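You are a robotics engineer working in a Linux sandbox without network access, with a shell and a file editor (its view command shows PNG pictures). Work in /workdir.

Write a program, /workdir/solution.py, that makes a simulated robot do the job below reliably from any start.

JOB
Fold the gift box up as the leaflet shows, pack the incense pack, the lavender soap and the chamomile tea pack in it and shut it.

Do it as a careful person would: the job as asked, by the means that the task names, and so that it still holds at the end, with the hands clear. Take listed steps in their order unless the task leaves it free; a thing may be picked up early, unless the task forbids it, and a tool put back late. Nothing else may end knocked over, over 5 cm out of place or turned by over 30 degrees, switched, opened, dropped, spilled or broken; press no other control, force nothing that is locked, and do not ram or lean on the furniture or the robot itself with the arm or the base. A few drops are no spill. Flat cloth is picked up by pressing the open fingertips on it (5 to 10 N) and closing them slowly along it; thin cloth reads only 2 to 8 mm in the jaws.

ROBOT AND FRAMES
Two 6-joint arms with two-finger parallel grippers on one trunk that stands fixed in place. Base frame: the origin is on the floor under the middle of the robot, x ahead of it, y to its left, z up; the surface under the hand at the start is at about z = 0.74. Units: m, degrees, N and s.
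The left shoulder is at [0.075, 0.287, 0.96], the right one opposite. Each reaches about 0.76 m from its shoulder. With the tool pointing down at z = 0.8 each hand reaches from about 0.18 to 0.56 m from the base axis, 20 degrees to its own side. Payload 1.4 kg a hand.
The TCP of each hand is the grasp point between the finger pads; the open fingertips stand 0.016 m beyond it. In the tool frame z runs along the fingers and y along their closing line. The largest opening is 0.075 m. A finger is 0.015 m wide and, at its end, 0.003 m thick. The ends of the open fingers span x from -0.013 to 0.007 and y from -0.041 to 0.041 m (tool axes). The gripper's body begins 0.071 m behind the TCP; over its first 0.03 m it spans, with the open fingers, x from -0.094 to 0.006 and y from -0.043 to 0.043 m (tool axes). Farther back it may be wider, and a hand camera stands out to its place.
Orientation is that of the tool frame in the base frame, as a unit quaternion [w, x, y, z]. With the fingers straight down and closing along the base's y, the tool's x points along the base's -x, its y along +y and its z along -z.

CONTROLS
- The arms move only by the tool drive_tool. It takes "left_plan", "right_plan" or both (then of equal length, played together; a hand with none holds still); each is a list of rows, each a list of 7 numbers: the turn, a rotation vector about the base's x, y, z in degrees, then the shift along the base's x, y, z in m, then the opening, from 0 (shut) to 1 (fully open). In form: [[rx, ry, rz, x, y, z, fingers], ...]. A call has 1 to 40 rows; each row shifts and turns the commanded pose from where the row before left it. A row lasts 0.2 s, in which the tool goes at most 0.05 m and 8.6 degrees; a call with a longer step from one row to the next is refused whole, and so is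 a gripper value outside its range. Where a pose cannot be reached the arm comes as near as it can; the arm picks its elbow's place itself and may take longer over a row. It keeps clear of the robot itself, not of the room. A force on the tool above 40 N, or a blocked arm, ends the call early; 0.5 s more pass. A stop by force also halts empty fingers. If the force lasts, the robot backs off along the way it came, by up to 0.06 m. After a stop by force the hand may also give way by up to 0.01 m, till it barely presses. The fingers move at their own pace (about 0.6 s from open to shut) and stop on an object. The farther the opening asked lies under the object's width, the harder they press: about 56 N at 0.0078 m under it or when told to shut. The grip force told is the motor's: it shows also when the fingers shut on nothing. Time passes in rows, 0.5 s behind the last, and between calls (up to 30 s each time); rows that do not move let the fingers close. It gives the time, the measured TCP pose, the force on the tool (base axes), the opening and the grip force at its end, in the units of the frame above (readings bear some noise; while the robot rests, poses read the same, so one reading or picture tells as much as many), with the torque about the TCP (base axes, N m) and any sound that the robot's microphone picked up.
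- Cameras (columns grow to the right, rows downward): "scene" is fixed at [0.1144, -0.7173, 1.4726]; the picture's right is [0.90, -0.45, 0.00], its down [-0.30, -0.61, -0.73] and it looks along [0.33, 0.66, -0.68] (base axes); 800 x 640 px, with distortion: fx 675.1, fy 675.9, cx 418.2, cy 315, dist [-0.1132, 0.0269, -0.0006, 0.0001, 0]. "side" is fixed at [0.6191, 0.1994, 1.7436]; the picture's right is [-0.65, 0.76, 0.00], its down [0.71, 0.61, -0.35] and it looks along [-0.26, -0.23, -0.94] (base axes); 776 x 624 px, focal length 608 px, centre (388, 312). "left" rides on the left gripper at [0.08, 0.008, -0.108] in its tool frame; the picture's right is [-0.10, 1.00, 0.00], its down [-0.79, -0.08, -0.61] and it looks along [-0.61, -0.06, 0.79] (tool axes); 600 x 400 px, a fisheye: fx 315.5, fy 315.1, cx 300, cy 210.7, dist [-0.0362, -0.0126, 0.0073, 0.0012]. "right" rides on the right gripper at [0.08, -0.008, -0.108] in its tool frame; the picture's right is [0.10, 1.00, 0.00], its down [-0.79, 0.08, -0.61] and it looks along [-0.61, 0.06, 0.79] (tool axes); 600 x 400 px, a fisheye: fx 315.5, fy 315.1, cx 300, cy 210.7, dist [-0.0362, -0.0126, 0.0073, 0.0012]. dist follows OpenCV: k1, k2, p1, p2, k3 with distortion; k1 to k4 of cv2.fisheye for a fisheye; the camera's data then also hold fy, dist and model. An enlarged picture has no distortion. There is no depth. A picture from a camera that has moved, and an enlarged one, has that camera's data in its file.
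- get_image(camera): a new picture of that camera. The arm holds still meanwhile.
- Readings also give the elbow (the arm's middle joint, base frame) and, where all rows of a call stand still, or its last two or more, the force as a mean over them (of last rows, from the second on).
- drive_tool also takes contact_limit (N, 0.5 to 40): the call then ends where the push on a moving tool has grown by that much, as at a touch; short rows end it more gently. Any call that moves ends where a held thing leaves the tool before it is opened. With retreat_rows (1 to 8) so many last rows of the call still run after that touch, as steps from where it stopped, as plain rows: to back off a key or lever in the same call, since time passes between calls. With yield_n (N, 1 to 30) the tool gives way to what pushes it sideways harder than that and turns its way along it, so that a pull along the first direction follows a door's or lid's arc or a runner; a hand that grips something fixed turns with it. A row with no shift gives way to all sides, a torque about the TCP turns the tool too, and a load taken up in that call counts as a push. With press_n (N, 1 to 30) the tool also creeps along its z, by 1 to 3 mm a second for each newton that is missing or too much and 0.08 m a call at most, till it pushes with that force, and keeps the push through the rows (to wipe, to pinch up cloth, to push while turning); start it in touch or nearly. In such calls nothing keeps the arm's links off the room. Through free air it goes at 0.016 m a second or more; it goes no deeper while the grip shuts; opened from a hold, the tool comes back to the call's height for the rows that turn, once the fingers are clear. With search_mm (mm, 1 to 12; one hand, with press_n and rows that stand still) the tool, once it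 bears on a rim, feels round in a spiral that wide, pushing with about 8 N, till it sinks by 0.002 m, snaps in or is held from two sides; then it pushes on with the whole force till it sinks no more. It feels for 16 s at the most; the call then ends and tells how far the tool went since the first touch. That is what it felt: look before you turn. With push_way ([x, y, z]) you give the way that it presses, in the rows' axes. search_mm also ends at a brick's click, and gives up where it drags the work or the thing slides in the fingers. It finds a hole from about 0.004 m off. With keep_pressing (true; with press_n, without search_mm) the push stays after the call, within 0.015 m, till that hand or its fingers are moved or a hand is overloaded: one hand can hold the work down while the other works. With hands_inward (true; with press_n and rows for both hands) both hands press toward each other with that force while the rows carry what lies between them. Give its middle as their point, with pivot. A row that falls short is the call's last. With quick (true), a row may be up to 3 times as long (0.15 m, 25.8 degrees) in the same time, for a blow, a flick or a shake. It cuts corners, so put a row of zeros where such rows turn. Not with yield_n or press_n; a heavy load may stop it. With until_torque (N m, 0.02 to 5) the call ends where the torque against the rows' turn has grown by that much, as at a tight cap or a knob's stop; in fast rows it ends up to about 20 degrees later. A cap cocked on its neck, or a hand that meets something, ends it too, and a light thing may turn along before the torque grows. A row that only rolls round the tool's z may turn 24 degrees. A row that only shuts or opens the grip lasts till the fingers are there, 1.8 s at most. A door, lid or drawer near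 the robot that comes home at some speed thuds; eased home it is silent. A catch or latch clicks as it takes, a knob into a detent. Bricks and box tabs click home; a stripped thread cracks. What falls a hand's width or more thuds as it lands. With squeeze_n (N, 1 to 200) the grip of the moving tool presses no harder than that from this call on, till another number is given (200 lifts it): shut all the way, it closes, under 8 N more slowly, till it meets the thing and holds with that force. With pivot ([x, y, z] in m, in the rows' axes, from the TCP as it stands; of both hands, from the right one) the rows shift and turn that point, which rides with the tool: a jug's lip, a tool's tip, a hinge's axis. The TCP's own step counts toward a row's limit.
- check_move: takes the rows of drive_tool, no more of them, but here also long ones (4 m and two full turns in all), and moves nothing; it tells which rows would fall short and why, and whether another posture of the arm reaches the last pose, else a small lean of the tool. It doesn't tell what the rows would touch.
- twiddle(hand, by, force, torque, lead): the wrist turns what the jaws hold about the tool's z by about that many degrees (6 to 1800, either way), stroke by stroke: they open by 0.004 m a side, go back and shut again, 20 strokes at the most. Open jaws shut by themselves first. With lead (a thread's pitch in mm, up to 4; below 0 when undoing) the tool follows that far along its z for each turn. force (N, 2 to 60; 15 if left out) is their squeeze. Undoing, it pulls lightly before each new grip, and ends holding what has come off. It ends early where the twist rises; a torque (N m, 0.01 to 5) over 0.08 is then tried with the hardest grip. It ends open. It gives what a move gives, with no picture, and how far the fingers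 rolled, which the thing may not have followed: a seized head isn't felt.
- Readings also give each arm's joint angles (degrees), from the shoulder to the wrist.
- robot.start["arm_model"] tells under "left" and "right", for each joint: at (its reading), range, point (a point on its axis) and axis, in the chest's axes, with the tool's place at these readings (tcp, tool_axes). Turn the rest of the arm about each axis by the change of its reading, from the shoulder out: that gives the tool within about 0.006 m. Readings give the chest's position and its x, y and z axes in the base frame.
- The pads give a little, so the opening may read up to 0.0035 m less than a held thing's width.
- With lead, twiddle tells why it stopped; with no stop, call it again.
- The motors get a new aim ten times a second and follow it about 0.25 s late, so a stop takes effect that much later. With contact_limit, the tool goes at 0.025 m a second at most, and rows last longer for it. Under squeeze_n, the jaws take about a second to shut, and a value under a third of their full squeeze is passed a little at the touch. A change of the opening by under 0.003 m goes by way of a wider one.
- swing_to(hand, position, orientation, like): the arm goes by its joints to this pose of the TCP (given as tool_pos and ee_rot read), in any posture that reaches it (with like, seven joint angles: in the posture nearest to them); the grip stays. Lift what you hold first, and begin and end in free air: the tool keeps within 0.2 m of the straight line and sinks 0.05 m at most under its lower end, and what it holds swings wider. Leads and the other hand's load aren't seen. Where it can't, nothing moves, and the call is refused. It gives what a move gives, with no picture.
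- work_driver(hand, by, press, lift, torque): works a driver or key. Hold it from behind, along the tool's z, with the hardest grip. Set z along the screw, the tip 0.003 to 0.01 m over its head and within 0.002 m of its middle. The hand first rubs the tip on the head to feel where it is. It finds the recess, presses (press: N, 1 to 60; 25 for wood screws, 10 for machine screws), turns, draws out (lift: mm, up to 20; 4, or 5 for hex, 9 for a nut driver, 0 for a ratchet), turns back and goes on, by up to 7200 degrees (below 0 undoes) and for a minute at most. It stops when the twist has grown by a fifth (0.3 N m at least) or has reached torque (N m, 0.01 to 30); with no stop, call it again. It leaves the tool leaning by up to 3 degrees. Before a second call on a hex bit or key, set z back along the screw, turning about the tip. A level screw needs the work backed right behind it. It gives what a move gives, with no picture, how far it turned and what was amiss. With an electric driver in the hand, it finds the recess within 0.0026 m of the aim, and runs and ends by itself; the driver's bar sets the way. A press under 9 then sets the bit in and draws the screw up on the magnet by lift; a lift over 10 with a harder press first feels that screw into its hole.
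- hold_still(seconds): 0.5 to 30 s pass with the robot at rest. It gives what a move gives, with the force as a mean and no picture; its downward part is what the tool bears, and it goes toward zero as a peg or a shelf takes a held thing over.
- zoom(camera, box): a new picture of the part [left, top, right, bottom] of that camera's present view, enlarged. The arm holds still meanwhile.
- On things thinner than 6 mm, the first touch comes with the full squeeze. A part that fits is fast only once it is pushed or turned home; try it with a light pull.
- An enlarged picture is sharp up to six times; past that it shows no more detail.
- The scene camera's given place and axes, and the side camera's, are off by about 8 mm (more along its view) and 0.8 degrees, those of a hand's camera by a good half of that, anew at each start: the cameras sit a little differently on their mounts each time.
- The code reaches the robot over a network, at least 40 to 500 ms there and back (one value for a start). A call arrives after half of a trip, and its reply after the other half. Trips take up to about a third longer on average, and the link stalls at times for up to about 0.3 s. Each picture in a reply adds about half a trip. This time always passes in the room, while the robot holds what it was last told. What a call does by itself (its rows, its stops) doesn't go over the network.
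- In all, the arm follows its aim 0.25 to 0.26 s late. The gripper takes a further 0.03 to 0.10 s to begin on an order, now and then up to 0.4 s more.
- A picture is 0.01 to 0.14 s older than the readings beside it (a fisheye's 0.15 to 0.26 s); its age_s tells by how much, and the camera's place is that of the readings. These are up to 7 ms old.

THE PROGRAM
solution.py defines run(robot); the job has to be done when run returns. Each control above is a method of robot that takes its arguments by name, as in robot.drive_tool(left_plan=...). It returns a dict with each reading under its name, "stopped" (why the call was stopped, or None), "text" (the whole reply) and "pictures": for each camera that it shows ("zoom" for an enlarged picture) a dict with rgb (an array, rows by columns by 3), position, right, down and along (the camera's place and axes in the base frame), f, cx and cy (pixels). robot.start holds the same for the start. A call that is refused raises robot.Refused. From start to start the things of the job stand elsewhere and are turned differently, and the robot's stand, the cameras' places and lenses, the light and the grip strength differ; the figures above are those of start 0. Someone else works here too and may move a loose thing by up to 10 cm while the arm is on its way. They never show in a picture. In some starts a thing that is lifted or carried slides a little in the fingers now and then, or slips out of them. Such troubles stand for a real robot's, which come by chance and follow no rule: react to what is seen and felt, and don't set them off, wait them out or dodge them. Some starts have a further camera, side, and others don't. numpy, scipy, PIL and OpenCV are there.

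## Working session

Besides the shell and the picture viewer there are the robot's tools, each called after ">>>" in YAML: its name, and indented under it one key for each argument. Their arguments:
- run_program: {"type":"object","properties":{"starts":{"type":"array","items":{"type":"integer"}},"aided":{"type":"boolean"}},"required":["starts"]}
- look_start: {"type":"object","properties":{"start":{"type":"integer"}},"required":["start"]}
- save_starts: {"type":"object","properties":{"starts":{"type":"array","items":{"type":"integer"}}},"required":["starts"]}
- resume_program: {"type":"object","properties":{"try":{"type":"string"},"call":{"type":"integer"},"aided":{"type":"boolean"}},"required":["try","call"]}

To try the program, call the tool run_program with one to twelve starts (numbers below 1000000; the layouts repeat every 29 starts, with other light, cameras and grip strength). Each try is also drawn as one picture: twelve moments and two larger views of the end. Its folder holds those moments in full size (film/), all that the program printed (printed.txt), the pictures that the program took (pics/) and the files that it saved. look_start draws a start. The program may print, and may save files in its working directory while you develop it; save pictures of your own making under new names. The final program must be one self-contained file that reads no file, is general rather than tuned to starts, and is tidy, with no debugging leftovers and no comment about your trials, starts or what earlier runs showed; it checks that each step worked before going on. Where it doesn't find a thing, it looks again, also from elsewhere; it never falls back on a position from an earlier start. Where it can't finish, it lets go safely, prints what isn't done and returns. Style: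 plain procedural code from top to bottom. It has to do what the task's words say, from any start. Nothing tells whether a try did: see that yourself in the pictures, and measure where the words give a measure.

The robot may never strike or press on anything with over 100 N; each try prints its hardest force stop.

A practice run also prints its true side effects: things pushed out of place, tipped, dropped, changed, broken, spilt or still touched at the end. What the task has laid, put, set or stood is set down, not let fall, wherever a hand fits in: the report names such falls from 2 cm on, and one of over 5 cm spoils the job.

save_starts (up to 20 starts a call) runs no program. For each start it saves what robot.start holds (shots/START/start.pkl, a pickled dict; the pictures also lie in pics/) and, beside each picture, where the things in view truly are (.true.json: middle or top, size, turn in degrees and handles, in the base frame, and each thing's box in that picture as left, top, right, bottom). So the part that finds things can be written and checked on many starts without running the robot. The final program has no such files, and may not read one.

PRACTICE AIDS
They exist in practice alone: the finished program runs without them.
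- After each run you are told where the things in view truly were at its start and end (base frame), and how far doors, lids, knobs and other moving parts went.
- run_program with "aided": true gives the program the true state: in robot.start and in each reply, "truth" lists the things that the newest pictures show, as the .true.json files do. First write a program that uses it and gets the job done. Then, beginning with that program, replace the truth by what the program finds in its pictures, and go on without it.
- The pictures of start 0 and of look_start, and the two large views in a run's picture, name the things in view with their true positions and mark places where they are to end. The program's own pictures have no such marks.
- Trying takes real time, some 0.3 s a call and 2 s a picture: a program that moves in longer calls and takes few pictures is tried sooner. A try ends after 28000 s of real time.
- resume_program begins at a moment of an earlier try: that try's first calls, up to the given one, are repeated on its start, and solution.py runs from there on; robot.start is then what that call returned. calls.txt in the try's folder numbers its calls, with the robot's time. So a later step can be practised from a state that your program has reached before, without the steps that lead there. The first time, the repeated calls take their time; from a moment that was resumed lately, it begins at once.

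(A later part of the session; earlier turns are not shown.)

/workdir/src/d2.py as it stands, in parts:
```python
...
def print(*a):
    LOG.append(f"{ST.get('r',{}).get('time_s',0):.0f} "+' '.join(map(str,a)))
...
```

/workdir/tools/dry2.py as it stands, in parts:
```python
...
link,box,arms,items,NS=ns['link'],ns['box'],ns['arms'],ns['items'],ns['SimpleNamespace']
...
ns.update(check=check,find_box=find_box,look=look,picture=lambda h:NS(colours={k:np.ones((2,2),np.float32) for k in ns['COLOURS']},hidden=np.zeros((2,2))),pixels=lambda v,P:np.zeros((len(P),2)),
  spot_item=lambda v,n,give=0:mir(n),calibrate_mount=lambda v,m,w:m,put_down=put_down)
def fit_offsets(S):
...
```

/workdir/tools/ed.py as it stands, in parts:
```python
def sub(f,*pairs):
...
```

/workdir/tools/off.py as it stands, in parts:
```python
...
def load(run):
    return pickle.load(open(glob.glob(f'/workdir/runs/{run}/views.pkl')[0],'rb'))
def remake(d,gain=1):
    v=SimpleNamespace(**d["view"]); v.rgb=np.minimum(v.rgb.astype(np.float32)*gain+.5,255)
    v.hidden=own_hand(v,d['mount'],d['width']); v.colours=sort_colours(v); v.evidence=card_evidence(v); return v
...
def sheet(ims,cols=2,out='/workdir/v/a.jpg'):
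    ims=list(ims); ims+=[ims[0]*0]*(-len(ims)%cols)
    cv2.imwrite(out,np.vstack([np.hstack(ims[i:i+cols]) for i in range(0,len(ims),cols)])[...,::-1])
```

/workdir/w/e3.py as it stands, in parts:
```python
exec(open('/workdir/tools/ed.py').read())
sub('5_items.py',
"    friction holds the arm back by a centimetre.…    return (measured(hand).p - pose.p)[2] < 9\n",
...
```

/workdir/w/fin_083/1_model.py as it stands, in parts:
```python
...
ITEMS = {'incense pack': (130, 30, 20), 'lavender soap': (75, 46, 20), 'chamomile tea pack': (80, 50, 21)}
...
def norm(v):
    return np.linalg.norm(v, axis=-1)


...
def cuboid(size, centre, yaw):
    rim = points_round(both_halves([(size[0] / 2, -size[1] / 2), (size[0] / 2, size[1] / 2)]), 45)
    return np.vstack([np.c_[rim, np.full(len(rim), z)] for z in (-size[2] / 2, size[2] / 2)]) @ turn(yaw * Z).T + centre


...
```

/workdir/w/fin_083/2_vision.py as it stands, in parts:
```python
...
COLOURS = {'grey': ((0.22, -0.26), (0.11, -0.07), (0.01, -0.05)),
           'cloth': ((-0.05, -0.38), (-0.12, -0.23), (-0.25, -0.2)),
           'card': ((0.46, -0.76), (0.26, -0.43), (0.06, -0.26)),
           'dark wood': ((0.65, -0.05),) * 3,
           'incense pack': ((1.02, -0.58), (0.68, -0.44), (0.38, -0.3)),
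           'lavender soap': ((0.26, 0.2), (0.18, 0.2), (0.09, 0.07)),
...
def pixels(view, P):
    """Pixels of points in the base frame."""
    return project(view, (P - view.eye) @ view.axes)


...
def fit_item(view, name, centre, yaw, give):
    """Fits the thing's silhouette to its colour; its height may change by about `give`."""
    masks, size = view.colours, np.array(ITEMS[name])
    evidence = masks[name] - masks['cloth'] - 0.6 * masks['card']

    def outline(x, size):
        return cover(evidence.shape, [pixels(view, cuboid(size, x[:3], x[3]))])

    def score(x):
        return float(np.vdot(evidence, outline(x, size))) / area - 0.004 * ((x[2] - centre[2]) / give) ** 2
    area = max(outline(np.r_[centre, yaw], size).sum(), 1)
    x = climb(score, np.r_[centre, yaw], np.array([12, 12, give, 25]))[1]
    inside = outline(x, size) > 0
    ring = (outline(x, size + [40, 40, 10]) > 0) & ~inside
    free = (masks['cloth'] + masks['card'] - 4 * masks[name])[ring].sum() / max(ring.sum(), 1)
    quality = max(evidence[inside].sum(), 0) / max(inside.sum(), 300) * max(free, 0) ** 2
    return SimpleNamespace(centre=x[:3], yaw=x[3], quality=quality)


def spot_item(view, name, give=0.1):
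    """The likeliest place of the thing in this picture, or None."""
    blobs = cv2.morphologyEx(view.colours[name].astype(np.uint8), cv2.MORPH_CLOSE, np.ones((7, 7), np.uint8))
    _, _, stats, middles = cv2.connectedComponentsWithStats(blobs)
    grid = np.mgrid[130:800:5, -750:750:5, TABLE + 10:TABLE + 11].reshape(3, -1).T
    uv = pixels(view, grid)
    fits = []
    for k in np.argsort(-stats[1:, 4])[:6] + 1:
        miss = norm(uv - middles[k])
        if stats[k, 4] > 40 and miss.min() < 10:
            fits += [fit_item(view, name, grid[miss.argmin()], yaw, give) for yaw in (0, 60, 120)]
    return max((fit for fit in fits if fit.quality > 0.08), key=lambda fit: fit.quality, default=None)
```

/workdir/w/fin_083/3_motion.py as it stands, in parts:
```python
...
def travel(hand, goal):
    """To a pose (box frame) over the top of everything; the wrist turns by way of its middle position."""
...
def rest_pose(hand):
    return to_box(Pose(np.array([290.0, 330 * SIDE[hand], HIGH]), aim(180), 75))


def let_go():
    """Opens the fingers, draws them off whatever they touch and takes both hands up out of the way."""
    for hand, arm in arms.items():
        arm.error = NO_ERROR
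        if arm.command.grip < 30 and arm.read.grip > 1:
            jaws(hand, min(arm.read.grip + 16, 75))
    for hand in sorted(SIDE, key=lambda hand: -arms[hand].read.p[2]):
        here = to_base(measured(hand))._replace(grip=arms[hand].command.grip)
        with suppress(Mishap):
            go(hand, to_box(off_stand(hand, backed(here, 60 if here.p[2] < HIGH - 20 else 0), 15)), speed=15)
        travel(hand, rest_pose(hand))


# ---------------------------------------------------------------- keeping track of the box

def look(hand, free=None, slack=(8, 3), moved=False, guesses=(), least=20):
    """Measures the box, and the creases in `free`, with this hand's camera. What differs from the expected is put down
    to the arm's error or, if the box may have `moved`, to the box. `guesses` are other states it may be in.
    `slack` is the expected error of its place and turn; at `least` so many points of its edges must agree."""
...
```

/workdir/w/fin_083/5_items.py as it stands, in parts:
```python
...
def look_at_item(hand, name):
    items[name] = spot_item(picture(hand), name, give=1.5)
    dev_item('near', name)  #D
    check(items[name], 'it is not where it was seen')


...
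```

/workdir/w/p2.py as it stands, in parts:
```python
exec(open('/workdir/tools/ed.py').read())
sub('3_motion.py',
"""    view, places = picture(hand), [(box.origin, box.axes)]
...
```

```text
truly, at the start (base frame, m): gift box middle [0.458, -0.212, 0.741], turned 12.0 degrees; incense pack middle [0.618, -0.462, 0.75], turned -139.0 degrees; gift box inside top [0.457, -0.21, 0.743], turned 12.0 degrees; lavender soap middle [0.507, 0.185, 0.75], turned -79.0 degrees; chamomile tea pack middle [0.307, 0.206, 0.75], turned -26.0 degrees; gift box left lid wing middle [0.312, -0.028, 0.741], turned to 0.0 degrees (shut 90.0, open 0.0); gift box left side middle [0.344, -0.235, 0.741], turned to 0.0 degrees (shut 90.0, open 0.0); gift box lid flap middle [0.396, 0.084, 0.741], turned to 0.0 degrees (shut 90.0, open 0.0); gift box lid middle [0.416, -0.01, 0.741], turned to 0.0 degrees (shut 90.0, open 0.0); gift box left back ear middle [0.323, -0.132, 0.741], turned to 0.0 degrees (shut 90.0, open 0.0); gift box left front ear middle [0.366, -0.341, 0.741], turned to -0.0 degrees (shut 90.0, open 0.0); gift box back wall middle [0.436, -0.108, 0.741], turned to -0.0 degrees (shut 90.0, open 0.0); gift box front wall middle [0.479, -0.315, 0.741], turned to -0.0 degrees (shut 90.0, open 0.0); gift box wall top middle [0.485, -0.342, 0.741], turned to -0.0 degrees (shut 90.0, open 0.0); gift box inner wall middle [0.49, -0.369, 0.741], turned to 0.0 degrees (shut 90.0, open 0.0); gift box right lid wing middle [0.518, 0.015, 0.741], turned to 0.0 degrees (shut 90.0, open 0.0)
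truly, at the end (base frame, m): gift box middle [0.458, -0.212, 0.741], turned 12.0 degrees; incense pack middle [0.618, -0.462, 0.75], turned -139.0 degrees; gift box inside top [0.457, -0.21, 0.743], turned 12.0 degrees; lavender soap middle [0.507, 0.185, 0.75], turned -79.0 degrees; chamomile tea pack middle [0.307, 0.206, 0.75], turned -26.0 degrees; gift box left front ear middle [0.366, -0.341, 0.741], turned to -0.0 degrees (shut 90.0, open 0.0); gift box left side middle [0.344, -0.235, 0.741], turned to 0.0 degrees (shut 90.0, open 0.0); gift box front wall middle [0.479, -0.315, 0.741], turned to -0.0 degrees (shut 90.0, open 0.0); gift box wall top middle [0.485, -0.342, 0.741], turned to -0.0 degrees (shut 90.0, open 0.0); gift box left back ear middle [0.323, -0.132, 0.741], turned to 0.0 degrees (shut 90.0, open 0.0); gift box inner wall middle [0.49, -0.369, 0.741], turned to 0.0 degrees (shut 90.0, open 0.0); gift box lid flap middle [0.396, 0.084, 0.741], turned to 0.0 degrees (shut 90.0, open 0.0); gift box back wall middle [0.436, -0.108, 0.741], turned to -0.0 degrees (shut 90.0, open 0.0); gift box left lid wing middle [0.312, -0.028, 0.741], turned to 0.0 degrees (shut 90.0, open 0.0); gift box right front ear middle [0.593, -0.294, 0.741], turned to -0.0 degrees (shut 90.0, open 0.0); gift box right side middle [0.571, -0.188, 0.741], turned to 0.0 degrees (shut 90.0, open 0.0)
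truly, parts that move: gift box left lid wing turns from 90 (shut) to 0 (open) degrees: 0 at the start, 0 to 0 on the way, 0 at the end; gift box left side turns from 90 (shut) to 0 (open) degrees: 0 at the start, 0 to 0 on the way, 0 at the end; gift box lid flap turns from 90 (shut) to 0 (open) degrees: 0 at the start, 0 to 0 on the way, 0 at the end; gift box lid turns from 90 (shut) to 0 (open) degrees: 0 at the start, 0 to 0 on the way, 0 at the end; gift box left back ear turns from 90 (shut) to 0 (open) degrees: 0 at the start, 0 to 0 on the way, 0 at the end; gift box left front ear turns from 90 (shut) to 0 (open) degrees: -0 at the start, -0 to -0 on the way, -0 at the end; gift box back wall turns from 90 (shut) to 0 (open) degrees: -0 at the start, -0 to -0 on the way, -0 at the end; gift box front wall turns from 90 (shut) to 0 (open) degrees: -0 at the start, -0 to -0 on the way, -0 at the end

start 1: the program ran to its end; ended at 110 s after 64 calls; force stops 0; side effects: none; picture: runs/084_start1/film.png
truly, at the start (base frame, m): gift box middle [0.319, -0.168, 0.741], turned 20.0 degrees; incense pack middle [0.575, -0.393, 0.75], turned 175.0 degrees; gift box inside top [0.318, -0.167, 0.743], turned 20.0 degrees; lavender soap middle [0.322, 0.242, 0.75], turned -42.0 degrees; chamomile tea pack middle [0.468, 0.146, 0.75], turned 41.0 degrees; gift box lid middle [0.247, 0.025, 0.741], turned to 0.0 degrees (shut 90.0, open 0.0); gift box front wall middle [0.356, -0.267, 0.741], turned to -0.0 degrees (shut 90.0, open 0.0); gift box right lid wing middle [0.345, 0.065, 0.741], turned to 0.0 degrees (shut 90.0, open 0.0); gift box wall top middle [0.365, -0.293, 0.741], turned to -0.0 degrees (shut 90.0, open 0.0);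 gift box lid flap middle [0.214, 0.115, 0.741], turned to 0.0 degrees (shut 90.0, open 0.0); gift box back wall middle [0.282, -0.069, 0.741], turned to -0.0 degrees (shut 90.0, open 0.0); gift box inner wall middle [0.375, -0.318, 0.741], turned to 0.0 degrees (shut 90.0, open 0.0); gift box left side middle [0.21, -0.208, 0.741], turned to 0.0 degrees (shut 90.0, open 0.0); gift box left front ear middle [0.248, -0.309, 0.741], turned to -0.0 degrees (shut 90.0, open 0.0); gift box left lid wing middle [0.147, -0.008, 0.741], turned to 0.0 degrees (shut 90.0, open 0.0); gift box right side middle [0.427, -0.128, 0.741], turned to 0.0 degrees (shut 90.0, open 0.0)
truly, at the end (base frame, m): gift box middle [0.319, -0.168, 0.741], turned 20.0 degrees; incense pack middle [0.575, -0.393, 0.75], turned 175.0 degrees; gift box inside top [0.318, -0.167, 0.743], turned 20.0 degrees; lavender soap middle [0.322, 0.242, 0.75], turned -42.0 degrees; chamomile tea pack middle [0.468, 0.146, 0.75], turned 41.0 degrees; gift box left front ear middle [0.248, -0.309, 0.741], turned to -0.0 degrees (shut 90.0, open 0.0); gift box wall top middle [0.365, -0.293, 0.741], turned to -0.0 degrees (shut 90.0, open 0.0); gift box inner wall middle [0.375, -0.318, 0.741], turned to 0.0 degrees (shut 90.0, open 0.0); gift box front wall middle [0.356, -0.267, 0.741], turned to -0.0 degrees (shut 90.0, open 0.0); gift box left side middle [0.21, -0.208, 0.741], turned to 0.0 degrees (shut 90.0, open 0.0); gift box right front ear middle [0.465, -0.229, 0.741], turned to -0.0 degrees (shut 90.0, open 0.0); gift box lid flap middle [0.214, 0.115, 0.741], turned to 0.0 degrees (shut 90.0, open 0.0); gift box right side middle [0.427, -0.128, 0.741], turned to 0.0 degrees (shut 90.0, open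 0.0); gift box left back ear middle [0.174, -0.11, 0.741], turned to 0.0 degrees (shut 90.0, open 0.0); gift box back wall middle [0.282, -0.069, 0.741], turned to -0.0 degrees (shut 90.0, open 0.0); gift box right lid wing middle [0.345, 0.065, 0.741], turned to 0.0 degrees (shut 90.0, open 0.0)
truly, parts that move: gift box lid turns from 90 (shut) to 0 (open) degrees: 0 at the start, 0 to 0 on the way, 0 at the end; gift box front wall turns from 90 (shut) to 0 (open) degrees: -0 at the start, -0 to -0 on the way, -0 at the end; gift box right lid wing turns from 90 (shut) to 0 (open) degrees: 0 at the start, 0 to 0 on the way, 0 at the end; gift box wall top turns from 90 (shut) to 0 (open) degrees: -0 at the start, -0 to -0 on the way, -0 at the end; gift box lid flap turns from 90 (shut) to 0 (open) degrees: 0 at the start, 0 to 0 on the way, 0 at the end; gift box back wall turns from 90 (shut) to 0 (open) degrees: -0 at the start, -0 to -0 on the way, -0 at the end; gift box inner wall turns from 90 (shut) to 0 (open) degrees: 0 at the start, 0 to 0 on the way, 0 at the end; gift box left side turns from 90 (shut) to 0 (open) degrees: 0 at the start, 0 to 0 on the way, 0 at the end

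start 4: the program ran to its end; ended at 112 s after 64 calls; force stops 0; side effects: none; picture: runs/084_start4/film.png
truly, at the start (base frame, m): gift box middle [0.412, -0.119, 0.741], turned -22.0 degrees; incense pack middle [0.607, -0.142, 0.75], turned 90.0 degrees; gift box inside top [0.412, -0.117, 0.743], turned -22.0 degrees; lavender soap middle [0.522, 0.397, 0.75], turned 76.0 degrees; chamomile tea pack middle [0.395, 0.322, 0.75], turned 87.0 degrees; gift box left side middle [0.304, -0.075, 0.741], turned to 0.0 degrees (shut 90.0, open 0.0); gift box left back ear middle [0.344, 0.022, 0.741], turned to 0.0 degrees (shut 90.0, open 0.0); gift box left front ear middle [0.264, -0.175, 0.741], turned to -0.0 degrees (shut 90.0, open 0.0); gift box back wall middle [0.451, -0.021, 0.741], turned to -0.0 degrees (shut 90.0, open 0.0); gift box front wall middle [0.372, -0.217, 0.741], turned to -0.0 degrees (shut 90.0, open 0.0); gift box wall top middle [0.362, -0.242, 0.741], turned to -0.0 degrees (shut 90.0, open 0.0); gift box inner wall middle [0.352, -0.267, 0.741], turned to 0.0 degrees (shut 90.0, open 0.0); gift box left lid wing middle [0.393, 0.115, 0.741], turned to 0.0 degrees (shut 90.0, open 0.0); gift box right side middle [0.519, -0.162, 0.741], turned to 0.0 degrees (shut 90.0, open 0.0); gift box lid middle [0.489, 0.073, 0.741], turned to 0.0 degrees (shut 90.0, open 0.0); gift box right back ear middle [0.558, -0.064, 0.741], turned to 0.0 degrees (shut 90.0, open 0.0)
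truly, at the end (base frame, m): gift box middle [0.412, -0.119, 0.741], turned -22.0 degrees; incense pack middle [0.607, -0.142, 0.75], turned 90.0 degrees; gift box inside top [0.412, -0.117, 0.743], turned -22.0 degrees; lavender soap middle [0.522, 0.397, 0.75], turned 76.0 degrees; chamomile tea pack middle [0.395, 0.322, 0.75], turned 87.0 degrees; gift box inner wall middle [0.352, -0.267, 0.741], turned to 0.0 degrees (shut 90.0, open 0.0); gift box wall top middle [0.362, -0.242, 0.741], turned to -0.0 degrees (shut 90.0, open 0.0); gift box front wall middle [0.372, -0.217, 0.741], turned to -0.0 degrees (shut 90.0, open 0.0); gift box left front ear middle [0.264, -0.175, 0.741], turned to -0.0 degrees (shut 90.0, open 0.0); gift box right front ear middle [0.478, -0.262, 0.741], turned to -0.0 degrees (shut 90.0, open 0.0); gift box left lid wing middle [0.393, 0.115, 0.741], turned to 0.0 degrees (shut 90.0, open 0.0); gift box left side middle [0.304, -0.075, 0.741], turned to 0.0 degrees (shut 90.0, open 0.0); gift box right side middle [0.519, -0.162, 0.741], turned to 0.0 degrees (shut 90.0, open 0.0); gift box lid flap middle [0.525, 0.162, 0.741], turned to 0.0 degrees (shut 90.0, open 0.0); gift box left back ear middle [0.344, 0.022, 0.741], turned to 0.0 degrees (shut 90.0, open 0.0); gift box lid middle [0.489, 0.073, 0.741], turned to 0.0 degrees (shut 90.0, open 0.0)
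truly, parts that move: gift box left side turns from 90 (shut) to 0 (open) degrees: 0 at the start, 0 to 0 on the way, 0 at the end; gift box left back ear turns from 90 (shut) to 0 (open) degrees: 0 at the start, 0 to 0 on the way, 0 at the end; gift box left front ear turns from 90 (shut) to 0 (open) degrees: -0 at the start, -0 to -0 on the way, -0 at the end; gift box back wall turns from 90 (shut) to 0 (open) degrees: -0 at the start, -0 to -0 on the way, -0 at the end; gift box front wall turns from 90 (shut) to 0 (open) degrees: -0 at the start, -0 to -0 on the way, -0 at the end; gift box wall top turns from 90 (shut) to 0 (open) degrees: -0 at the start, -0 to -0 on the way, -0 at the end; gift box inner wall turns from 90 (shut) to 0 (open) degrees: 0 at the start, 0 to 0 on the way, 0 at the end; gift box left lid wing turns from 90 (shut) to 0 (open) degrees: 0 at the start, 0 to 0 on the way, 0 at the end
```

```bash
cd /workdir; for d in runs/084_*; do echo "$d $(grep -c look# $d/log.txt) n: $(grep -o 'look#[0-9]* . n[0-9]*' $d/log.txt | cut -d' ' -f3 | tr '\n' ' ')"; grep "contrast" $d/log.txt | cut -d' ' -f3 | tr '\n' ' '; echo; grep "offsets\|!!\|>>\|STOP" $d/log.txt | cut -c1-230; done
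```

```text
runs/084_start0 11 n: n177 n158 n145 n147 n171 n183 n173 n164 n163 n208 n163 
21.5 26.3 24.5 24.6 
91 offsets [-0.5 -0.   0.7 -2.5  2.2  2.9 -6.2 -0.2  3.8] [ 0.3 -0.3  1.2 -4.2  1.7  4.8 -5.9 -4.4  5.2] [1.1 0.8 1.  0.9 1.4 0.9 1.1 0.8 0.5] [0.3 0.1 0.3 0.5 0.4 0.5 0.5 0.8 0.2] est 365,-56,33 true 364,-56,33
runs/084_start1 11 n: n182 n169 n157 n135 n175 n134 n131 n127 n146 n160 n143 
23.8 36.4 24.0 19.9 
94 offsets [-0.3  0.7 -0.2 -1.8  1.1  0.9 -6.1  3.9  4.3] [ 0.  -0.2  0.5  1.5  3.  -3.9 11.4 -7.  -0.6] [0.6 1.1 0.8 0.9 1.  0.9 1.  0.8 0.8] [0.4 0.3 0.2 0.2 0.3 0.3 0.  0.6 0.2] est 320,-164,20 true 319,-168,20
runs/084_start10 11 n: n183 n223 n162 n185 n225 n160 n148 n141 n175 n173 n187 
19.1 29.0 26.6 22.9 
81 offsets [-0.5  0.5  0.7  0.4  2.1  2.5  4.5 -1.3  5.1] [ 0.5  0.1 -0.2 -1.1  0.1 -3.3 -4.1 -7.1  0.9] [2.3 1.2 1.1 0.6 0.5 1.  0.8 1.7 0.9] [0.2 0.5 0.3 0.7 0.2 0.3 0.4 0.4 0.3] est 323,-175,-29 true 324,-172,-29
runs/084_start14 11 n: n122 n119 n130 n118 n151 n185 n163 n126 n178 n183 n108 
21.2 34.0 29.5 20.5 
92 offsets [-0.3  0.3 -0.   2.1  0.3  0.5  5.9  0.9  0.1] [ 0.2  0.1  1.   1.7 -0.7  1.1  9.6  1.2  1. ] [0.4 0.7 0.9 1.3 1.5 0.9 1.4 0.8 1. ] [0.6 0.6 0.2 0.5 0.4 0.7 0.5 0.8 0.4] est 372,-24,38 true 376,-25,38
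runs/084_start18 11 n: n135 n164 n145 n186 n193 n175 n183 n187 n164 n210 n148 
27.4 41.1 33.5 26.8 
98 offsets [-0.4  0.2  0.5 -1.   0.8  4.9  1.1  2.8  3.5] [ 0.5 -0.2  0.2 -2.4  0.1 -2.5 -5.  -6.1  0.6] [1.9 1.3 1.3 1.3 1.  1.1 0.6 0.9 1. ] [0.3 0.3 0.3 0.2 0.2 0.5 0.4 0.6 0.2] est 307,-69,-17 true 306,-67,-17
runs/084_start19 11 n: n177 n177 n171 n144 n215 n181 n194 n193 n206 n205 n155 
20.6 32.3 36.5 24.8 
104 offsets [-0.3  1.   0.1 -2.   0.9  2.1 -3.3  2.8  7.3] [  0.3   0.1   0.3  -3.6   0.4   4.8 -11.9   0.7   3.2] [1.9 1.2 0.4 0.7 0.8 1.  0.4 0.8 0.7] [0.4 0.4 0.2 0.3 0.3 0.5 0.2 0.6 0.2] est 299,-202,-7 true 299,-202,-7
runs/084_start2 11 n: n133 n135 n148 n90 n163 n116 n125 n106 n128 n150 n119 
25.2 28.3 24.1 25.0 
82 offsets [-0.9 -0.7  0.9 -3.8  2.4  3.9 -9.7  0.2  3.5] [ 0.6  0.3  0.5 -3.8  1.  -2.3 -2.5 -6.5  5.9] [0.7 1.1 0.6 1.7 1.6 1.8 0.5 1.1 1.4] [0.4 0.5 0.2 0.3 0.4 0.2 0.5 0.4 0.4] est 267,-24,18 true 264,-24,17
runs/084_start22 11 n: n161 n146 n152 n161 n187 n201 n205 n149 n163 n216 n156 
18.7 34.6 32.2 23.3 
85 offsets [-0.3  1.1 -0.1 -3.6 -0.1  0.6 -9.7  8.4  8.2] [ 0.1  0.2  0.6  1.7  1.2  3.4 10.8  0.3  1.7] [2.  1.4 0.7 1.2 1.5 0.9 1.2 0.6 1.1] [0.3 0.3 0.2 0.3 0.3 0.3 0.2 0.5 0.3] est 457,-210,12 true 458,-212,12
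runs/084_start23 11 n: n144 n146 n190 n131 n177 n131 n135 n181 n151 n174 n202 
18.6 25.6 21.0 19.7 
84 offsets [-0.6  0.3  0.5  1.3  1.6 -3.   5.1 -2.3  2.5] [ 0.6  0.   0.8  0.9 -0.8  1.9  5.  -0.7  2.2] [0.8 1.  1.3 1.3 1.7 1.1 0.9 1.1 1.1] [0.6 0.4 0.3 0.3 0.3 0.5 0.5 0.7 0.5] est 264,-62,1 true 269,-62,2
runs/084_start3 11 n: n185 n201 n185 n187 n208 n159 n159 n152 n183 n185 n187 
24.8 30.4 22.4 20.4 
83 offsets [-0.4  0.3  0.4  0.9  0.1  1.2  5.9  2.   3.1] [ 0.4  0.2  0.4  0.5 -0.7  0.8  2.9 -0.1  0.8] [1.1 1.  1.4 1.1 0.8 0.8 1.1 0.8 1.2] [0.2 0.4 0.2 0.2 0.4 0.4 0.3 0.3 0.3] est 322,-16,-16 true 325,-16,-16
runs/084_start4 11 n: n196 n223 n185 n189 n216 n132 n89 n142 n146 n192 n186 
21.2 35.1 24.4 22.1 
96 offsets [-0.1  0.6  0.3  1.8  0.4 -0.3  7.8 -1.1  3.2] [ 0.  -0.3  1.6 -2.2  2.   0.6  0.1 -8.3  7.5] [2.3 1.1 1.6 0.8 4.2 2.8 0.9 1.  1.1] [0.2 0.3 0.3 0.5 1.  0.7 0.2 0.4 0.2] est 409,-122,-22 true 412,-119,-22
runs/084_start6 11 n: n184 n177 n161 n145 n200 n138 n129 n93 n149 n145 n153 
27.3 32.5 20.4 22.3 
82 offsets [-0.6  0.5 -0.2  0.8  0.3  0.5  3.1  3.1  1.7] [ 0.6 -0.7  1.   0.4 -1.  -2.6  5.8 -2.4 -0.6] [0.5 1.1 0.8 1.4 2.  1.7 1.2 1.2 0.3] [0.4 0.4 0.2 0.5 0.3 0.3 0.5 0.6 0.3] est 307,-68,22 true 309,-69,22
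```

```bash
cd /workdir; grep -rh "short by" runs/*/printed.txt runs/*/log.txt 2>/dev/null | grep -v ">>" | head -5 | cut -c1-500; echo; grep -h ">>\|STOP\|!!" runs/083_*/log.txt | grep -v "heard\|fingertip" | cut -d' ' -f2- | cut -c1-110 | sed 's/row [0-9]*/row N/; s/short by.*//' | sort | uniq -c | sort -rn
```

```text
36:run 043: pusher on sides too soft (30 mm lag at 6 N; reached 124; near side missed) -> use pinch-rotate for big creases. Ear push with holder OK (128->74). Drag converges slowly (slips 40%, lag 15 mm). tools/refit.py 043 "[-3]". tools/opt2.py = search helpers using steps.py.
right hand would fall short: row 7, 8, 9, 10, 11, 12, 13 (row 7: the arm would meet the robot's body; short by 0.01 m and 7.0 degrees; no clear posture reaches the last pose from here)
right hand out of reach, approached as far as the arm can: row 7 (row 7: the arm would meet the robot's body; short by 0.011 m and 7.0 degrees)
STOPPED None ['left (row 9: joint 4 at its end (1 is at the shoulder); short by 0.022 m and 7.0 degrees)']
STOPPED None ['right(row 2: the arm would meet the other arm; short by 0.005 m and 0.0 degrees)']
STOPPED None ['right(row 5: the arm would meet the other arm; short by 0.003 m and 0.0 degrees)']

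     19 STOP stopped in row N (right hand): the held thing left the tool; the commanded 
      4 >> right(row N: joint 4 at its end (1 is at the shoulder); 
      2 STOP stopped in row N (left hand): the held thing left the tool; the commanded p
      1 STOP stopped in row N (left hand): the force on the tool passed its limit at 40
      1 >> left (row N: the arm can't take that pose from this posture; 
      1 >> left (row N: joint 4 at its end (1 is at the shoulder); 
      1 !! this hand does not reach it
      1 !! the panel side- slid out of the fingers
      1 !! the arm met something
      1 !! it slipped out of the fingers
```

```bash
cd /workdir; python3 - <<'E'
import re,glob,numpy as np
for run in ('078','081','083'):
    L=[];Dd=[]
    for f in sorted(glob.glob(f'runs/{run}_*/log.txt')):
        lines=open(f).read().split('\n'); on=False
        for l in lines:
            if 'clear the incense' in l: on=True
            m=re.search(r'look#\d+ (.) n\d+ b\S+ d (\S+) t (\S+) lag (\S+)',l)
            if m and on:
                lag=np.array(eval(m[4]));L.append(lag);Dd.append(eval(m[2]))
                if np.linalg.norm(lag)>11 and run=='083': print(f[5:16],l[:150])
    if L:
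        L=np.array(L);Dd=np.array(Dd);print(run,len(L),'lag sd',L.std(0).round(1),'d med',np.median(abs(Dd),0),'d90',np.percentile(abs(Dd),90,axis=0))
E
```

```text
081 591 lag sd [2.7 2.4 3.6] d med [3. 4. 1.] d90 [14. 16.  2.]
083_start13 370 look#47 l n49 b0.02 d 1,1,0 t 0,-1,0 lag -11,0,7 side+68(62) est 359,-92,16 true 355,-98,19
083_start13 494 look#56 l n54 b0.02 d -8,0,1 t 1,0,2 lag 9,-5,8 side-74(71) est 369,-94,-4 true 390,-95,357
083_start17 392 look#48 l n57 b0.02 d -8,3,-1 t 1,0,0 lag 7,-6,9 side-74(73) est 368,-89,-4 true 389,-82,-3
083_start20 430 look#44 l n41 b0.03 d -9,1,0 t 0,0,1 lag 10,-4,9 side-75(72) est 372,-95,-4 true 398,-92,-4
083_start21 355 look#44 l n43 b0.04 d -6,0,0 t 0,1,1 lag 10,-4,8 side-76(73) est 371,-93,-5 true 387,-96,-5
083_start24 314 look#41 l n56 b0.03 d -9,5,0 t 0,0,0 lag 8,-3,8 side-75(73) est 368,-92,-5 true 393,-95,-5
083_start28 318 look#40 l n65 b0.00 d 14,1,0 t 0,0,-1 lag -11,3,-1 side+68(64) est 359,-87,15 true 359,-83,17
083_start28 434 look#49 l n46 b0.04 d -11,0,-1 t 1,0,1 lag 10,-6,10 side-75(72) est 366,-91,-4 true 391,-88,-4
083_start57 368 look#45 l n56 b0.01 d -9,-1,-1 t 0,0,0 lag 7,-4,10 side-76(72) est 363,-91,-4 true 386,-86,-3
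083_start79 372 look#45 l n35 b0.04 d -8,-1,0 t 0,1,1 lag 12,-4,8 side-77(74) est 371,-95,-4 true 389,-97,-4
083_start79 429 look#51 l n116 b0.01 d -3,1,-1 t 0,0,0 lag -4,10,-23 side-76(78) ear-0(-1) rear-0(1) est 392,-66,9 true 392,-66,9
083_start79 435 look#52 l n133 b0.01 d -2,1,0 t 0,0,0 lag -4,5,-14 est 392,-66,9 true 392,-66,9
083_start86 338 look#39 l n60 b0.00 d 14,-1,-1 t 0,0,-1 lag -11,2,5 side+68(63) est 360,-92,16 true 362,-86,17
083_start86 429 look#45 l n49 b0.00 d -11,-1,-1 t 0,0,1 lag 7,-5,10 side-76(72) est 361,-92,-5 true 384,-90,-5
083 476 lag sd [2.3 1.6 3. ] d med [2. 1. 1.] d90 [7. 8. 2.]
```

```bash
cd /workdir; for d in runs/083_*; do echo "$d: $(grep -A8 'raise the back wall 0' $d/log.txt | grep -o 'back[-0-9]*([-0-9]*) lid[-0-9]*([-0-9]*)' | head -1) | $(grep -A22 'shut the lid 0' $d/log.txt | grep -E ' (60|75|87|out|press) l' | sed 's/^[0-9]* //; s/ l w[0-9.]* tip//; s/ e .*|//' | tr '\n' ';' | cut -c1-260)"; done; grep -B12 -A3 "!! this hand" runs/083_start24/log.txt | cut -c1-170;  grep -B12 -A3 "!! it slipped" runs/083_start20/log.txt | cut -c1-170
```

```text
runs/083_start13: back17(17) lid0(2) | 60 0,-15,116 lid57;75 1,-29,93 lid70 flap102;87 2,-32,66 lid87 flap95;out 2,-37,62 lid89 flap90;press 2,-40,50 ;
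runs/083_start17: back16(18) lid1(0) | 60 0,-15,114 lid56;75 1,-28,91 back89 flap100 lid71;87 2,-31,75 ;out 3,-37,58 flap88 lid91;press 4,-42,50 ;
runs/083_start2:  | 
runs/083_start20: back18(18) lid-1(1) | 60 0,-15,115 lid56;75 2,-28,92 lid70 flap100;87 2,-31,75 ;out 3,-34,60 lid90 flap89;press 3,-40,48 ;
runs/083_start21: back18(18) lid0(0) | 60 1,-14,115 lid56;75 2,-27,93 lid69 flap100;87 2,-31,76 lid82;out 3,-35,61 lid89 flap90;press 3,-40,48 ;
runs/083_start24: back19(17) lid-2(0) | 60 -2,-14,117 lid54;75 1,-28,91 lid68 flap100;87 1,-32,67 lid85 flap98;out 1,-35,61 lid88 flap90;press 1,-38,49 ;
runs/083_start26: back17(18) lid-0(1) | 60 0,-15,117 lid55;75 2,-26,92 back88 lid71;87 2,-28,82 ;out 4,-36,62 lid88 flap90;press 4,-40,48 ;
runs/083_start28: back17(18) lid-0(0) | 60 0,-15,118 lid55;75 1,-27,92 flap100 lid70 back89;87 1,-31,76 ;out 4,-37,62 flap90 lid88;press 4,-40,47 ;
runs/083_start57: back18(18) lid-1(2) | 60 1,-15,118 lid55;75 2,-28,92 lid71 flap99 back88;87 3,-32,79 ;out 5,-38,63 lid87 flap90;press 4,-41,48 ;
runs/083_start6:  | 
runs/083_start79: back17(18) lid0(0) | 60 -1,-15,115 lid54;75 0,-28,90 lid71 back88;87 1,-30,83 ;out 3,-37,61 flap90 lid88;press 2,-41,46 ;
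runs/083_start86: back16(18) lid1(1) | 60 -1,-16,116 lid55;75 0,-29,91 lid70 flap100 back88;87 0,-31,83 ;out 3,-40,66 lid86 flap91;press 2,-43,47 ;
721 look#55 l n58 b0.06 d -3,-1,-1 t 1,0,-1 lag -1,-1,-2 back36(17) lid15(15) flap-0(-3) est 372,-115,0 true 381,-118,0
728 jaws l w2.3 tip -1,230,161 e -1,0,-2 F 0,-1,1 | 
746 dwell l w1.8 tip 0,251,98 e 0,3,7 F 0,3,2 | lid17 flap122
749 jaws l w24.0 tip -1,233,139 e -1,1,-2 F 0,2,0 | lid15 flap72
755 == set the box down for packing 0
759 jaws r w13.8 tip 2,-80,17 e 2,-2,1 F 0,-1,0 | back26
760 jaws r w29.6 tip 1,-79,16 e 1,-1,0 F -1,0,1 | 
767 look#56 r n165 b0.00 d -3,7,-1 t -2,0,1 lag 1,0,0 est 372,-30,12 true 381,-35,11
769 look#57 r n182 b0.00 d 0,0,-1 t 0,0,0 lag 0,0,0 back25(26) est 378,-37,11 true 381,-35,11
773 == pack the incense pack 0
780 item#58 near incense q0.47 at 576,-362,750,80 inbox 133,-356,10 err -1,-3,0,0
782 item#59 near incense q0.19 at 761,-495,749,-3 inbox 289,-523,9 err 184,-136,-1,-83
782 !! this hand does not reach it
782 == pack the incense pack 1
805 find_box [701, 696] est 377,-33,11 true 381,-35,11
805 item#63 survey incense q0.80 at 568,-364,750,80 inbox 123,-362,10 err -9,-5,0,0
1006 lowered r w29.1 tip 1,54,7 e -1,0,1 F 0,0,0 | 
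1008 jaws r w39.0 tip 0,54,6 e -1,0,0 F 1,0,1 | 
1012 jaws r w75.1 tip 0,53,72 e -1,-1,-5 F 1,0,-1 | 
1013 look#65 r n121 b0.00 d 0,0,0 t 0,0,0 lag -1,-1,-5 est 373,-30,11 true 379,-27,11
1015 item#66 near incense q0.64 at 361,23,751,10 inbox -2,55,11 err -6,-4,-2,0
1021 == pack the lavender soap 0
1028 item#67 near lavende q0.92 at 579,311,749,1 inbox 265,297,9 err -1,-2,-1,0
1031 item#68 near lavende q0.92 at 580,310,749,1 inbox 265,296,9 err 0,-3,-1,0
1036 lowered l w75.3 tip 265,296,4 e 1,-2,4 F 0,0,1 | 
1040 jaws l w45.7 tip 263,298,2 e 0,0,1 F 2,-1,0 | 
1040 way left [44, 44, 44, 44, 44, 44, 44, 44, 56, 74, 92, 101, 103, 103, 103, 103, 103, 101, 94, 83, 82, 82, 83, 78] 166,148,119 90
1040 STOP stopped in row 8 (left hand): the held thing left the tool; the commanded p
1049 !! it slipped out of the fingers
1049 == pack the lavender soap 1
1076 find_box [721, 688] est 378,-28,12 true 379,-27,11
1076 item#72 survey incense q0.70 at 365,24,750,10 inbox -3,54,10 err -2,-3,-3,0
```

```bash
cd /workdir; cat tools/off.py | head -40; python3 - <<'E'
import pickle,numpy as np
from PIL import Image
V=pickle.load(open('runs/083_start24/views.pkl','rb'))
s=Image.new('RGB',(1200,400))
for i,k in enumerate((58,59)): s.paste(Image.fromarray(V[k]['view']['rgb']),(600*i,0))
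s.save('v/a.jpg')
E
```

```text
# offline helpers: load model+vision, make views from saved pictures
import pickle,json,glob,time,sys
import os; FIN=os.environ.get('FIN','/workdir/fin'); exec(open(FIN+'/1_model.py').read()); exec(open(FIN+'/2_vision.py').read())
link.note=lambda *a:None
np.set_printoptions(precision=1,suppress=True,linewidth=200)
def mkview(cam,p,R,mount,width,cast=None):
    rgb=cv2.GaussianBlur(cam['rgb'].astype(np.float32),(0,0),.7)
    c=colour_cast(rgb) if cast is None else cast
    v=SimpleNamespace(rgb=(rgb*np.exp([-c[0],0,-c[1]])).astype(np.float32),dist=cam['dist'],focal=np.array([cam['f'],cam['fy']]),centre=np.array([cam['cx'],cam['cy']]),eye=p+R@mount[0],axes=R@mount[1],tool=p)
    v.hidden=own_hand(v,mount,width); v.colours=sort_colours(v); v.evidence=card_evidence(v); return v
def startview(st,h):
    cam=st['pictures'][h]; w,x,y,z=st[h+'_ee_rot']; R=Rotation.from_quat([x,y,z,w]).as_matrix(); p=np.array(st[h+'_tool_pos'])*1000
    A=Rotation.from_matrix(np.array([cam['right'],cam['down'],cam['along']]).T).as_matrix()
    return mkview(cam,p,R,(R.T@(np.array(cam['position'])*1000-p),R.T@A),75)
def load(run):
    return pickle.load(open(glob.glob(f'/workdir/runs/{run}/views.pkl')[0],'rb'))
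def remake(d,gain=1):
    v=SimpleNamespace(**d["view"]); v.rgb=np.minimum(v.rgb.astype(np.float32)*gain+.5,255)
    v.hidden=own_hand(v,d['mount'],d['width']); v.colours=sort_colours(v); v.evidence=card_evidence(v); return v
def overlay(d,v=None):
    v=v or remake(d); im=np.clip(v.rgb*1.3,0,255).astype(np.uint8).copy()
    if 'fit' in d:
        f=d['fit']; B=v.axes@f['axes'].T
        for rim in panel_rims(f['angles']): cv2.polylines(im,[(16*pixels(v,rim@B.T+v.eye-B@f['eye'])).astype(np.int32)],True,(0,255,255),1,cv2.LINE_AA,4)
    return im
def sheet(ims,cols=2,out='/workdir/v/a.jpg'):
    ims=list(ims); ims+=[ims[0]*0]*(-len(ims)%cols)
    cv2.imwrite(out,np.vstack([np.hstack(ims[i:i+cols]) for i in range(0,len(ims),cols)])[...,::-1])
```

View /workdir/v/a.jpg

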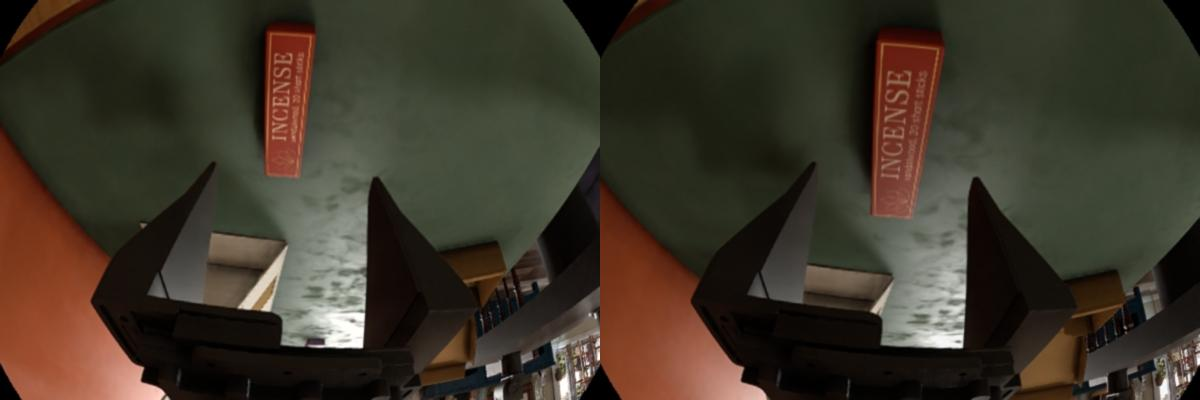

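```bash
cd /workdir; cat > w/t1.py <<'E'
exec(open('tools/off.py').read())
L=load('083_start24'); ims=[]
pal=np.array([(128,128,128),(0,120,0),(200,160,90),(80,40,40),(255,0,0),(160,80,255),(255,255,0)],np.uint8)
for k in (58,59):
    v=remake(L[k]); lab=np.argmax([v.colours[n] for n in COLOURS],0); im=pal[lab]*(v.hidden==0)[...,None]
    for yaw in (80,):
        f=fit_item(v,'incense pack',np.array([576,-360,750.]),yaw,1.5); print(k,f)
        cv2.polylines(im,[cv2.convexHull(pixels(v,cuboid(ITEMS['incense pack'],f.centre,f.yaw)).astype(np.int32))],True,(255,255,255))
    print(spot_item(v,'incense pack',1.5))
    ims.append(im.astype(np.uint8))
v=remake(L[59])
for y in range(40,215,15):
    x=int(312-(y-30)*0.11)+20; c=v.rgb[y,x]; print(y,c,np.log((c[::2]+4)/(c[1]+4)).round(2))
sheet(ims)
E
python3 w/t1.py
```

```text
58 namespace(centre=array([ 576. , -362.3,  750.3]), yaw=np.float64(79.70337718493488), quality=np.float64(0.47136949201752426))
namespace(centre=array([ 576.3, -361.9,  749.7]), yaw=np.float64(79.38658733122801), quality=np.float64(0.4668171180285614))
59 namespace(centre=array([ 576.3, -359. ,  750.3]), yaw=np.float64(79.7431567743399), quality=np.float64(0.22190425658050958))
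namespace(centre=array([ 764.6, -495.6,  748.4]), yaw=np.float64(-4.041910067715108), quality=np.float64(0.19970036136658403))
40 [50.5  8.5  4.5] [ 1.5 -0.4]
55 [104.5  31.5  19.5] [ 1.1 -0.4]
70 [106.5  37.5  24.5] [ 1.  -0.4]
85 [112.5  50.5  34.5] [ 0.8 -0.3]
100 [107.5  38.5  28.5] [ 1.  -0.3]
115 [108.5  43.5  33.5] [ 0.9 -0.2]
130 [109.5  49.5  37.5] [ 0.8 -0.2]
145 [114.5  56.5  43.5] [ 0.7 -0.2]
160 [129.5  73.5  56.5] [ 0.5 -0.2]
175 [152.5  97.5  74.5] [ 0.4 -0.3]
190 [149.5  97.5  78.5] [ 0.4 -0.2]
205 [146.5  96.5  80.5] [ 0.4 -0.2]
```

View /workdir/v/a.jpg

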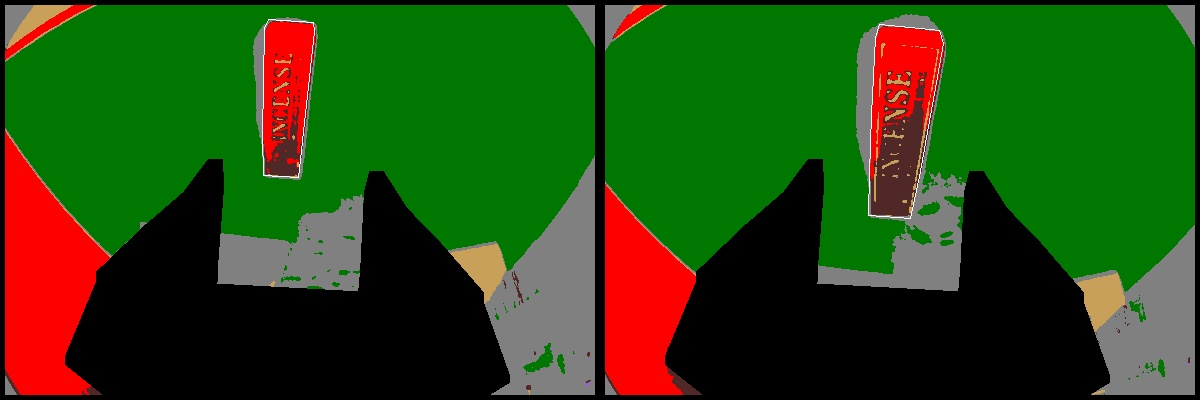

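```bash
cd /workdir; cp -r fin w/fin_084; python3 - <<'E'
exec(open('tools/ed.py').read())
sub('2_vision.py', '''    """Fits the thing's silhouette to its colour; its height may change by about `give`."""
    masks, size = view.colours, np.array(ITEMS[name])
    evidence = masks[name] - masks['cloth'] - 0.6 * masks['card']
''','''    """Fits the thing's silhouette to its colour; its height may change by about `give`. Glare makes red look like wood."""
    masks, size = view.colours, np.array(ITEMS[name])
    evidence = masks[name] - masks['cloth'] - 0.6 * masks['card'] + 0.5 * (name == 'incense pack') * masks['dark wood']
''','''def spot_item(view, name, give=0.1):
    """The likeliest place of the thing in this picture, or None."""
''','''def spot_item(view, name, close=False):
    """The likeliest place of the thing in this picture, or None; `close` tells that it is expected close to the hand."""
    def likelihood(fit):
        return fit.quality / (1 + close * (norm((fit.centre - view.tool)[:2]) / 200) ** 2)
''','''yaw, give) for yaw in (0, 60, 120)]
    return max((fit for fit in fits if fit.quality > 0.08), key=lambda fit: fit.quality, default=None)''','''yaw, 1.5 if close else 0.1) for yaw in (0, 60, 120)]
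    return max((fit for fit in fits if likelihood(fit) > 0.08), key=likelihood, default=None)''')
sub('5_items.py','name, give=1.5)','name, close=True)')
sub('3_motion.py','''        travel(hand, rest_pose(hand))


# ---------------------------------------------------------------- keeping''','''        travel(hand, rest_pose(hand))
    for arm in arms.values():
        if norm(arm.read.p - arm.command.p) > 8:
            # The robot has reset its command while the hand was pressing on something.
            arm.command = arm.read._replace(grip=arm.command.grip)


# ---------------------------------------------------------------- keeping''')
E
sed -i 's/spot_item=lambda v,n,give=0:/spot_item=lambda v,n,close=0:/' tools/dry2.py
cat > w/t2.py <<'E'
exec(open('tools/off.py').read())
import re
from multiprocessing import Pool
def one(f):
    run=f.split('/')[1]; L=load(run); out=[]
    for l in open(f):
        m=re.search(r'item#(\d+) (near|survey) (incense) (None|q(\S+) at (\S+)) .*?(err (\S+))?$',l.strip())
        if not m: continue
        k=int(m[1]); name='incense pack'
        if m[2]=='near': fit=spot_item(remake(L[k]),name,True)
        else: fit=max([x for j in range(k-3,k+1) if 'fit' not in L[j] and (x:=spot_item(remake(L[j]),name))],key=lambda x:x.quality,default=None)
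        if m[4]=='None' or fit is None: out.append(f'{run} {k} {m[4]} -> {fit}'); continue
        old=np.array(eval(m[6])); d=np.r_[fit.centre-old[:3],(fit.yaw-old[3]+90)%180-90]
        if m[2]=='survey' and 'fit' in L[k]: continue
        if abs(d).max()>2.5 or abs(fit.quality-float(m[5]))>.12: out.append(f'{run} {k} {m[2]} q{m[5]}->{fit.quality:.2f} d {d} olderr {m[8]}')
        else: out.append('')
    return out
fs=sorted(glob.glob('runs/08[134]_*/log.txt'))
with Pool(2) as p: R=sum(p.map(one,fs),[])
print(len(R)); print('\n'.join(r for r in R if r))
E
time python3 w/t2.py
```

```text
151
081_start28 18 near q0.65->0.67 d [-0.6 -1.1 -3.1 -0.2] olderr -1,1,0,0
081_start28 19 near q0.39->0.49 d [-0.1 -2.7  1.2 -0.6] olderr -1,-3,0,1
081_start86 18 near q0.54->0.54 d [0.6 2.9 0.1 0.4] olderr 0,-2,0,0
083_start24 59 near q0.19->0.34 d [-185.   135.2    2.    82.8] olderr 184,-136,-1,-83
083_start24 66 near q0.17->0.30 d [ 7.8 43.  -2.4  0.1] olderr -9,-44,0,0
083_start24 68 near q0.17->0.34 d [ 8.  46.3  0.5 -0.2] olderr -10,-47,0,0
083_start57 22 near q0.36->0.41 d [-0.6 -2.6  1.   0.3] olderr -6,-8,0,0
083_start86 67 near q0.63->0.58 d [ 1.6  0.1 -4.4  0.2] olderr -10,-5,4,0
real	0m23.276s
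user	0m41.760s
sys	0m2.979s
```

```bash
cd /workdir; sed -i 's/if likelihood(fit) > 0.08)/if fit.quality > 0.08)/' fin/2_vision.py; ./build.sh final; grep -n "dev_\|#D\|link.note\|\bD\.\|truth\|open(" solution.py; python3 - <<'E'
import ast,re,collections
src=open('/workdir/solution.py').read(); t=ast.parse(src)
names=collections.Counter(re.findall(r'\b\w+\b',src))
for n in ast.walk(t):
    if isinstance(n,(ast.FunctionDef,ast.ClassDef)) and names[n.name]<2 and n.name!='run': print('unused',n.name)
    if isinstance(n,ast.FunctionDef):
        body=' '.join(ast.unparse(b) for b in n.body)
        for a in n.args.args:
            if not re.search(r'\b'+a.arg+r'\b',body): print('unused arg',n.name,a.arg)
        st={x.id for x in ast.walk(n) if isinstance(x,ast.Name) and isinstance(x.ctx,ast.Store)}; ld={x.id for x in ast.walk(n) if isinstance(x,ast.Name) and isinstance(x.ctx,ast.Load)}
        if st-ld-{'_'}: print('unused local',n.name,st-ld)
for n in t.body:
    if isinstance(n,ast.Assign):
        for x in ast.walk(n.targets[0]):
            if isinstance(x,ast.Name) and names[x.id]<2: print('unused',x.id)
    if isinstance(n,(ast.Import,ast.ImportFrom)):
        for a in n.names:
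            if names[a.asname or a.name]<2: print('unused import',a.name)
L=src.split('\n'); print(len(L),[ (i+1,len(l)) for i,l in enumerate(L) if len(l)>135])
E
grep -n "#" solution.py | grep -v -- "------" | cut -c1-170
```

```text
1850 [(423, 152), (1181, 146), (1223, 142), (1536, 137), (1676, 137), (1719, 141), (1742, 138)]
131:# From the shoulder to the wrist: each joint's axis, the link that follows it, and the joint's range.
208:# log(red / green) and log(blue / green), in deep shadow, in fair light and overexposed: at these levels of green
782:            # The robot has reset its command while the hand was pressing on something.
795:        # At a stop the robot resets its command, not quite to the pose that it reports. A free hand shows where it lies.
845:# Where the box lies (x, y, turn) while its sides and its ears are folded.
931:# Points on the blank's edge behind which a finger can hook (also at the opposite X), and the way in which it then pushes.
1529:# In the box frame: X, Y and the direction of the long side; and the corners of the room that each thing may take up,
1530:# clear of the wings, the flap and the things that follow it.
```

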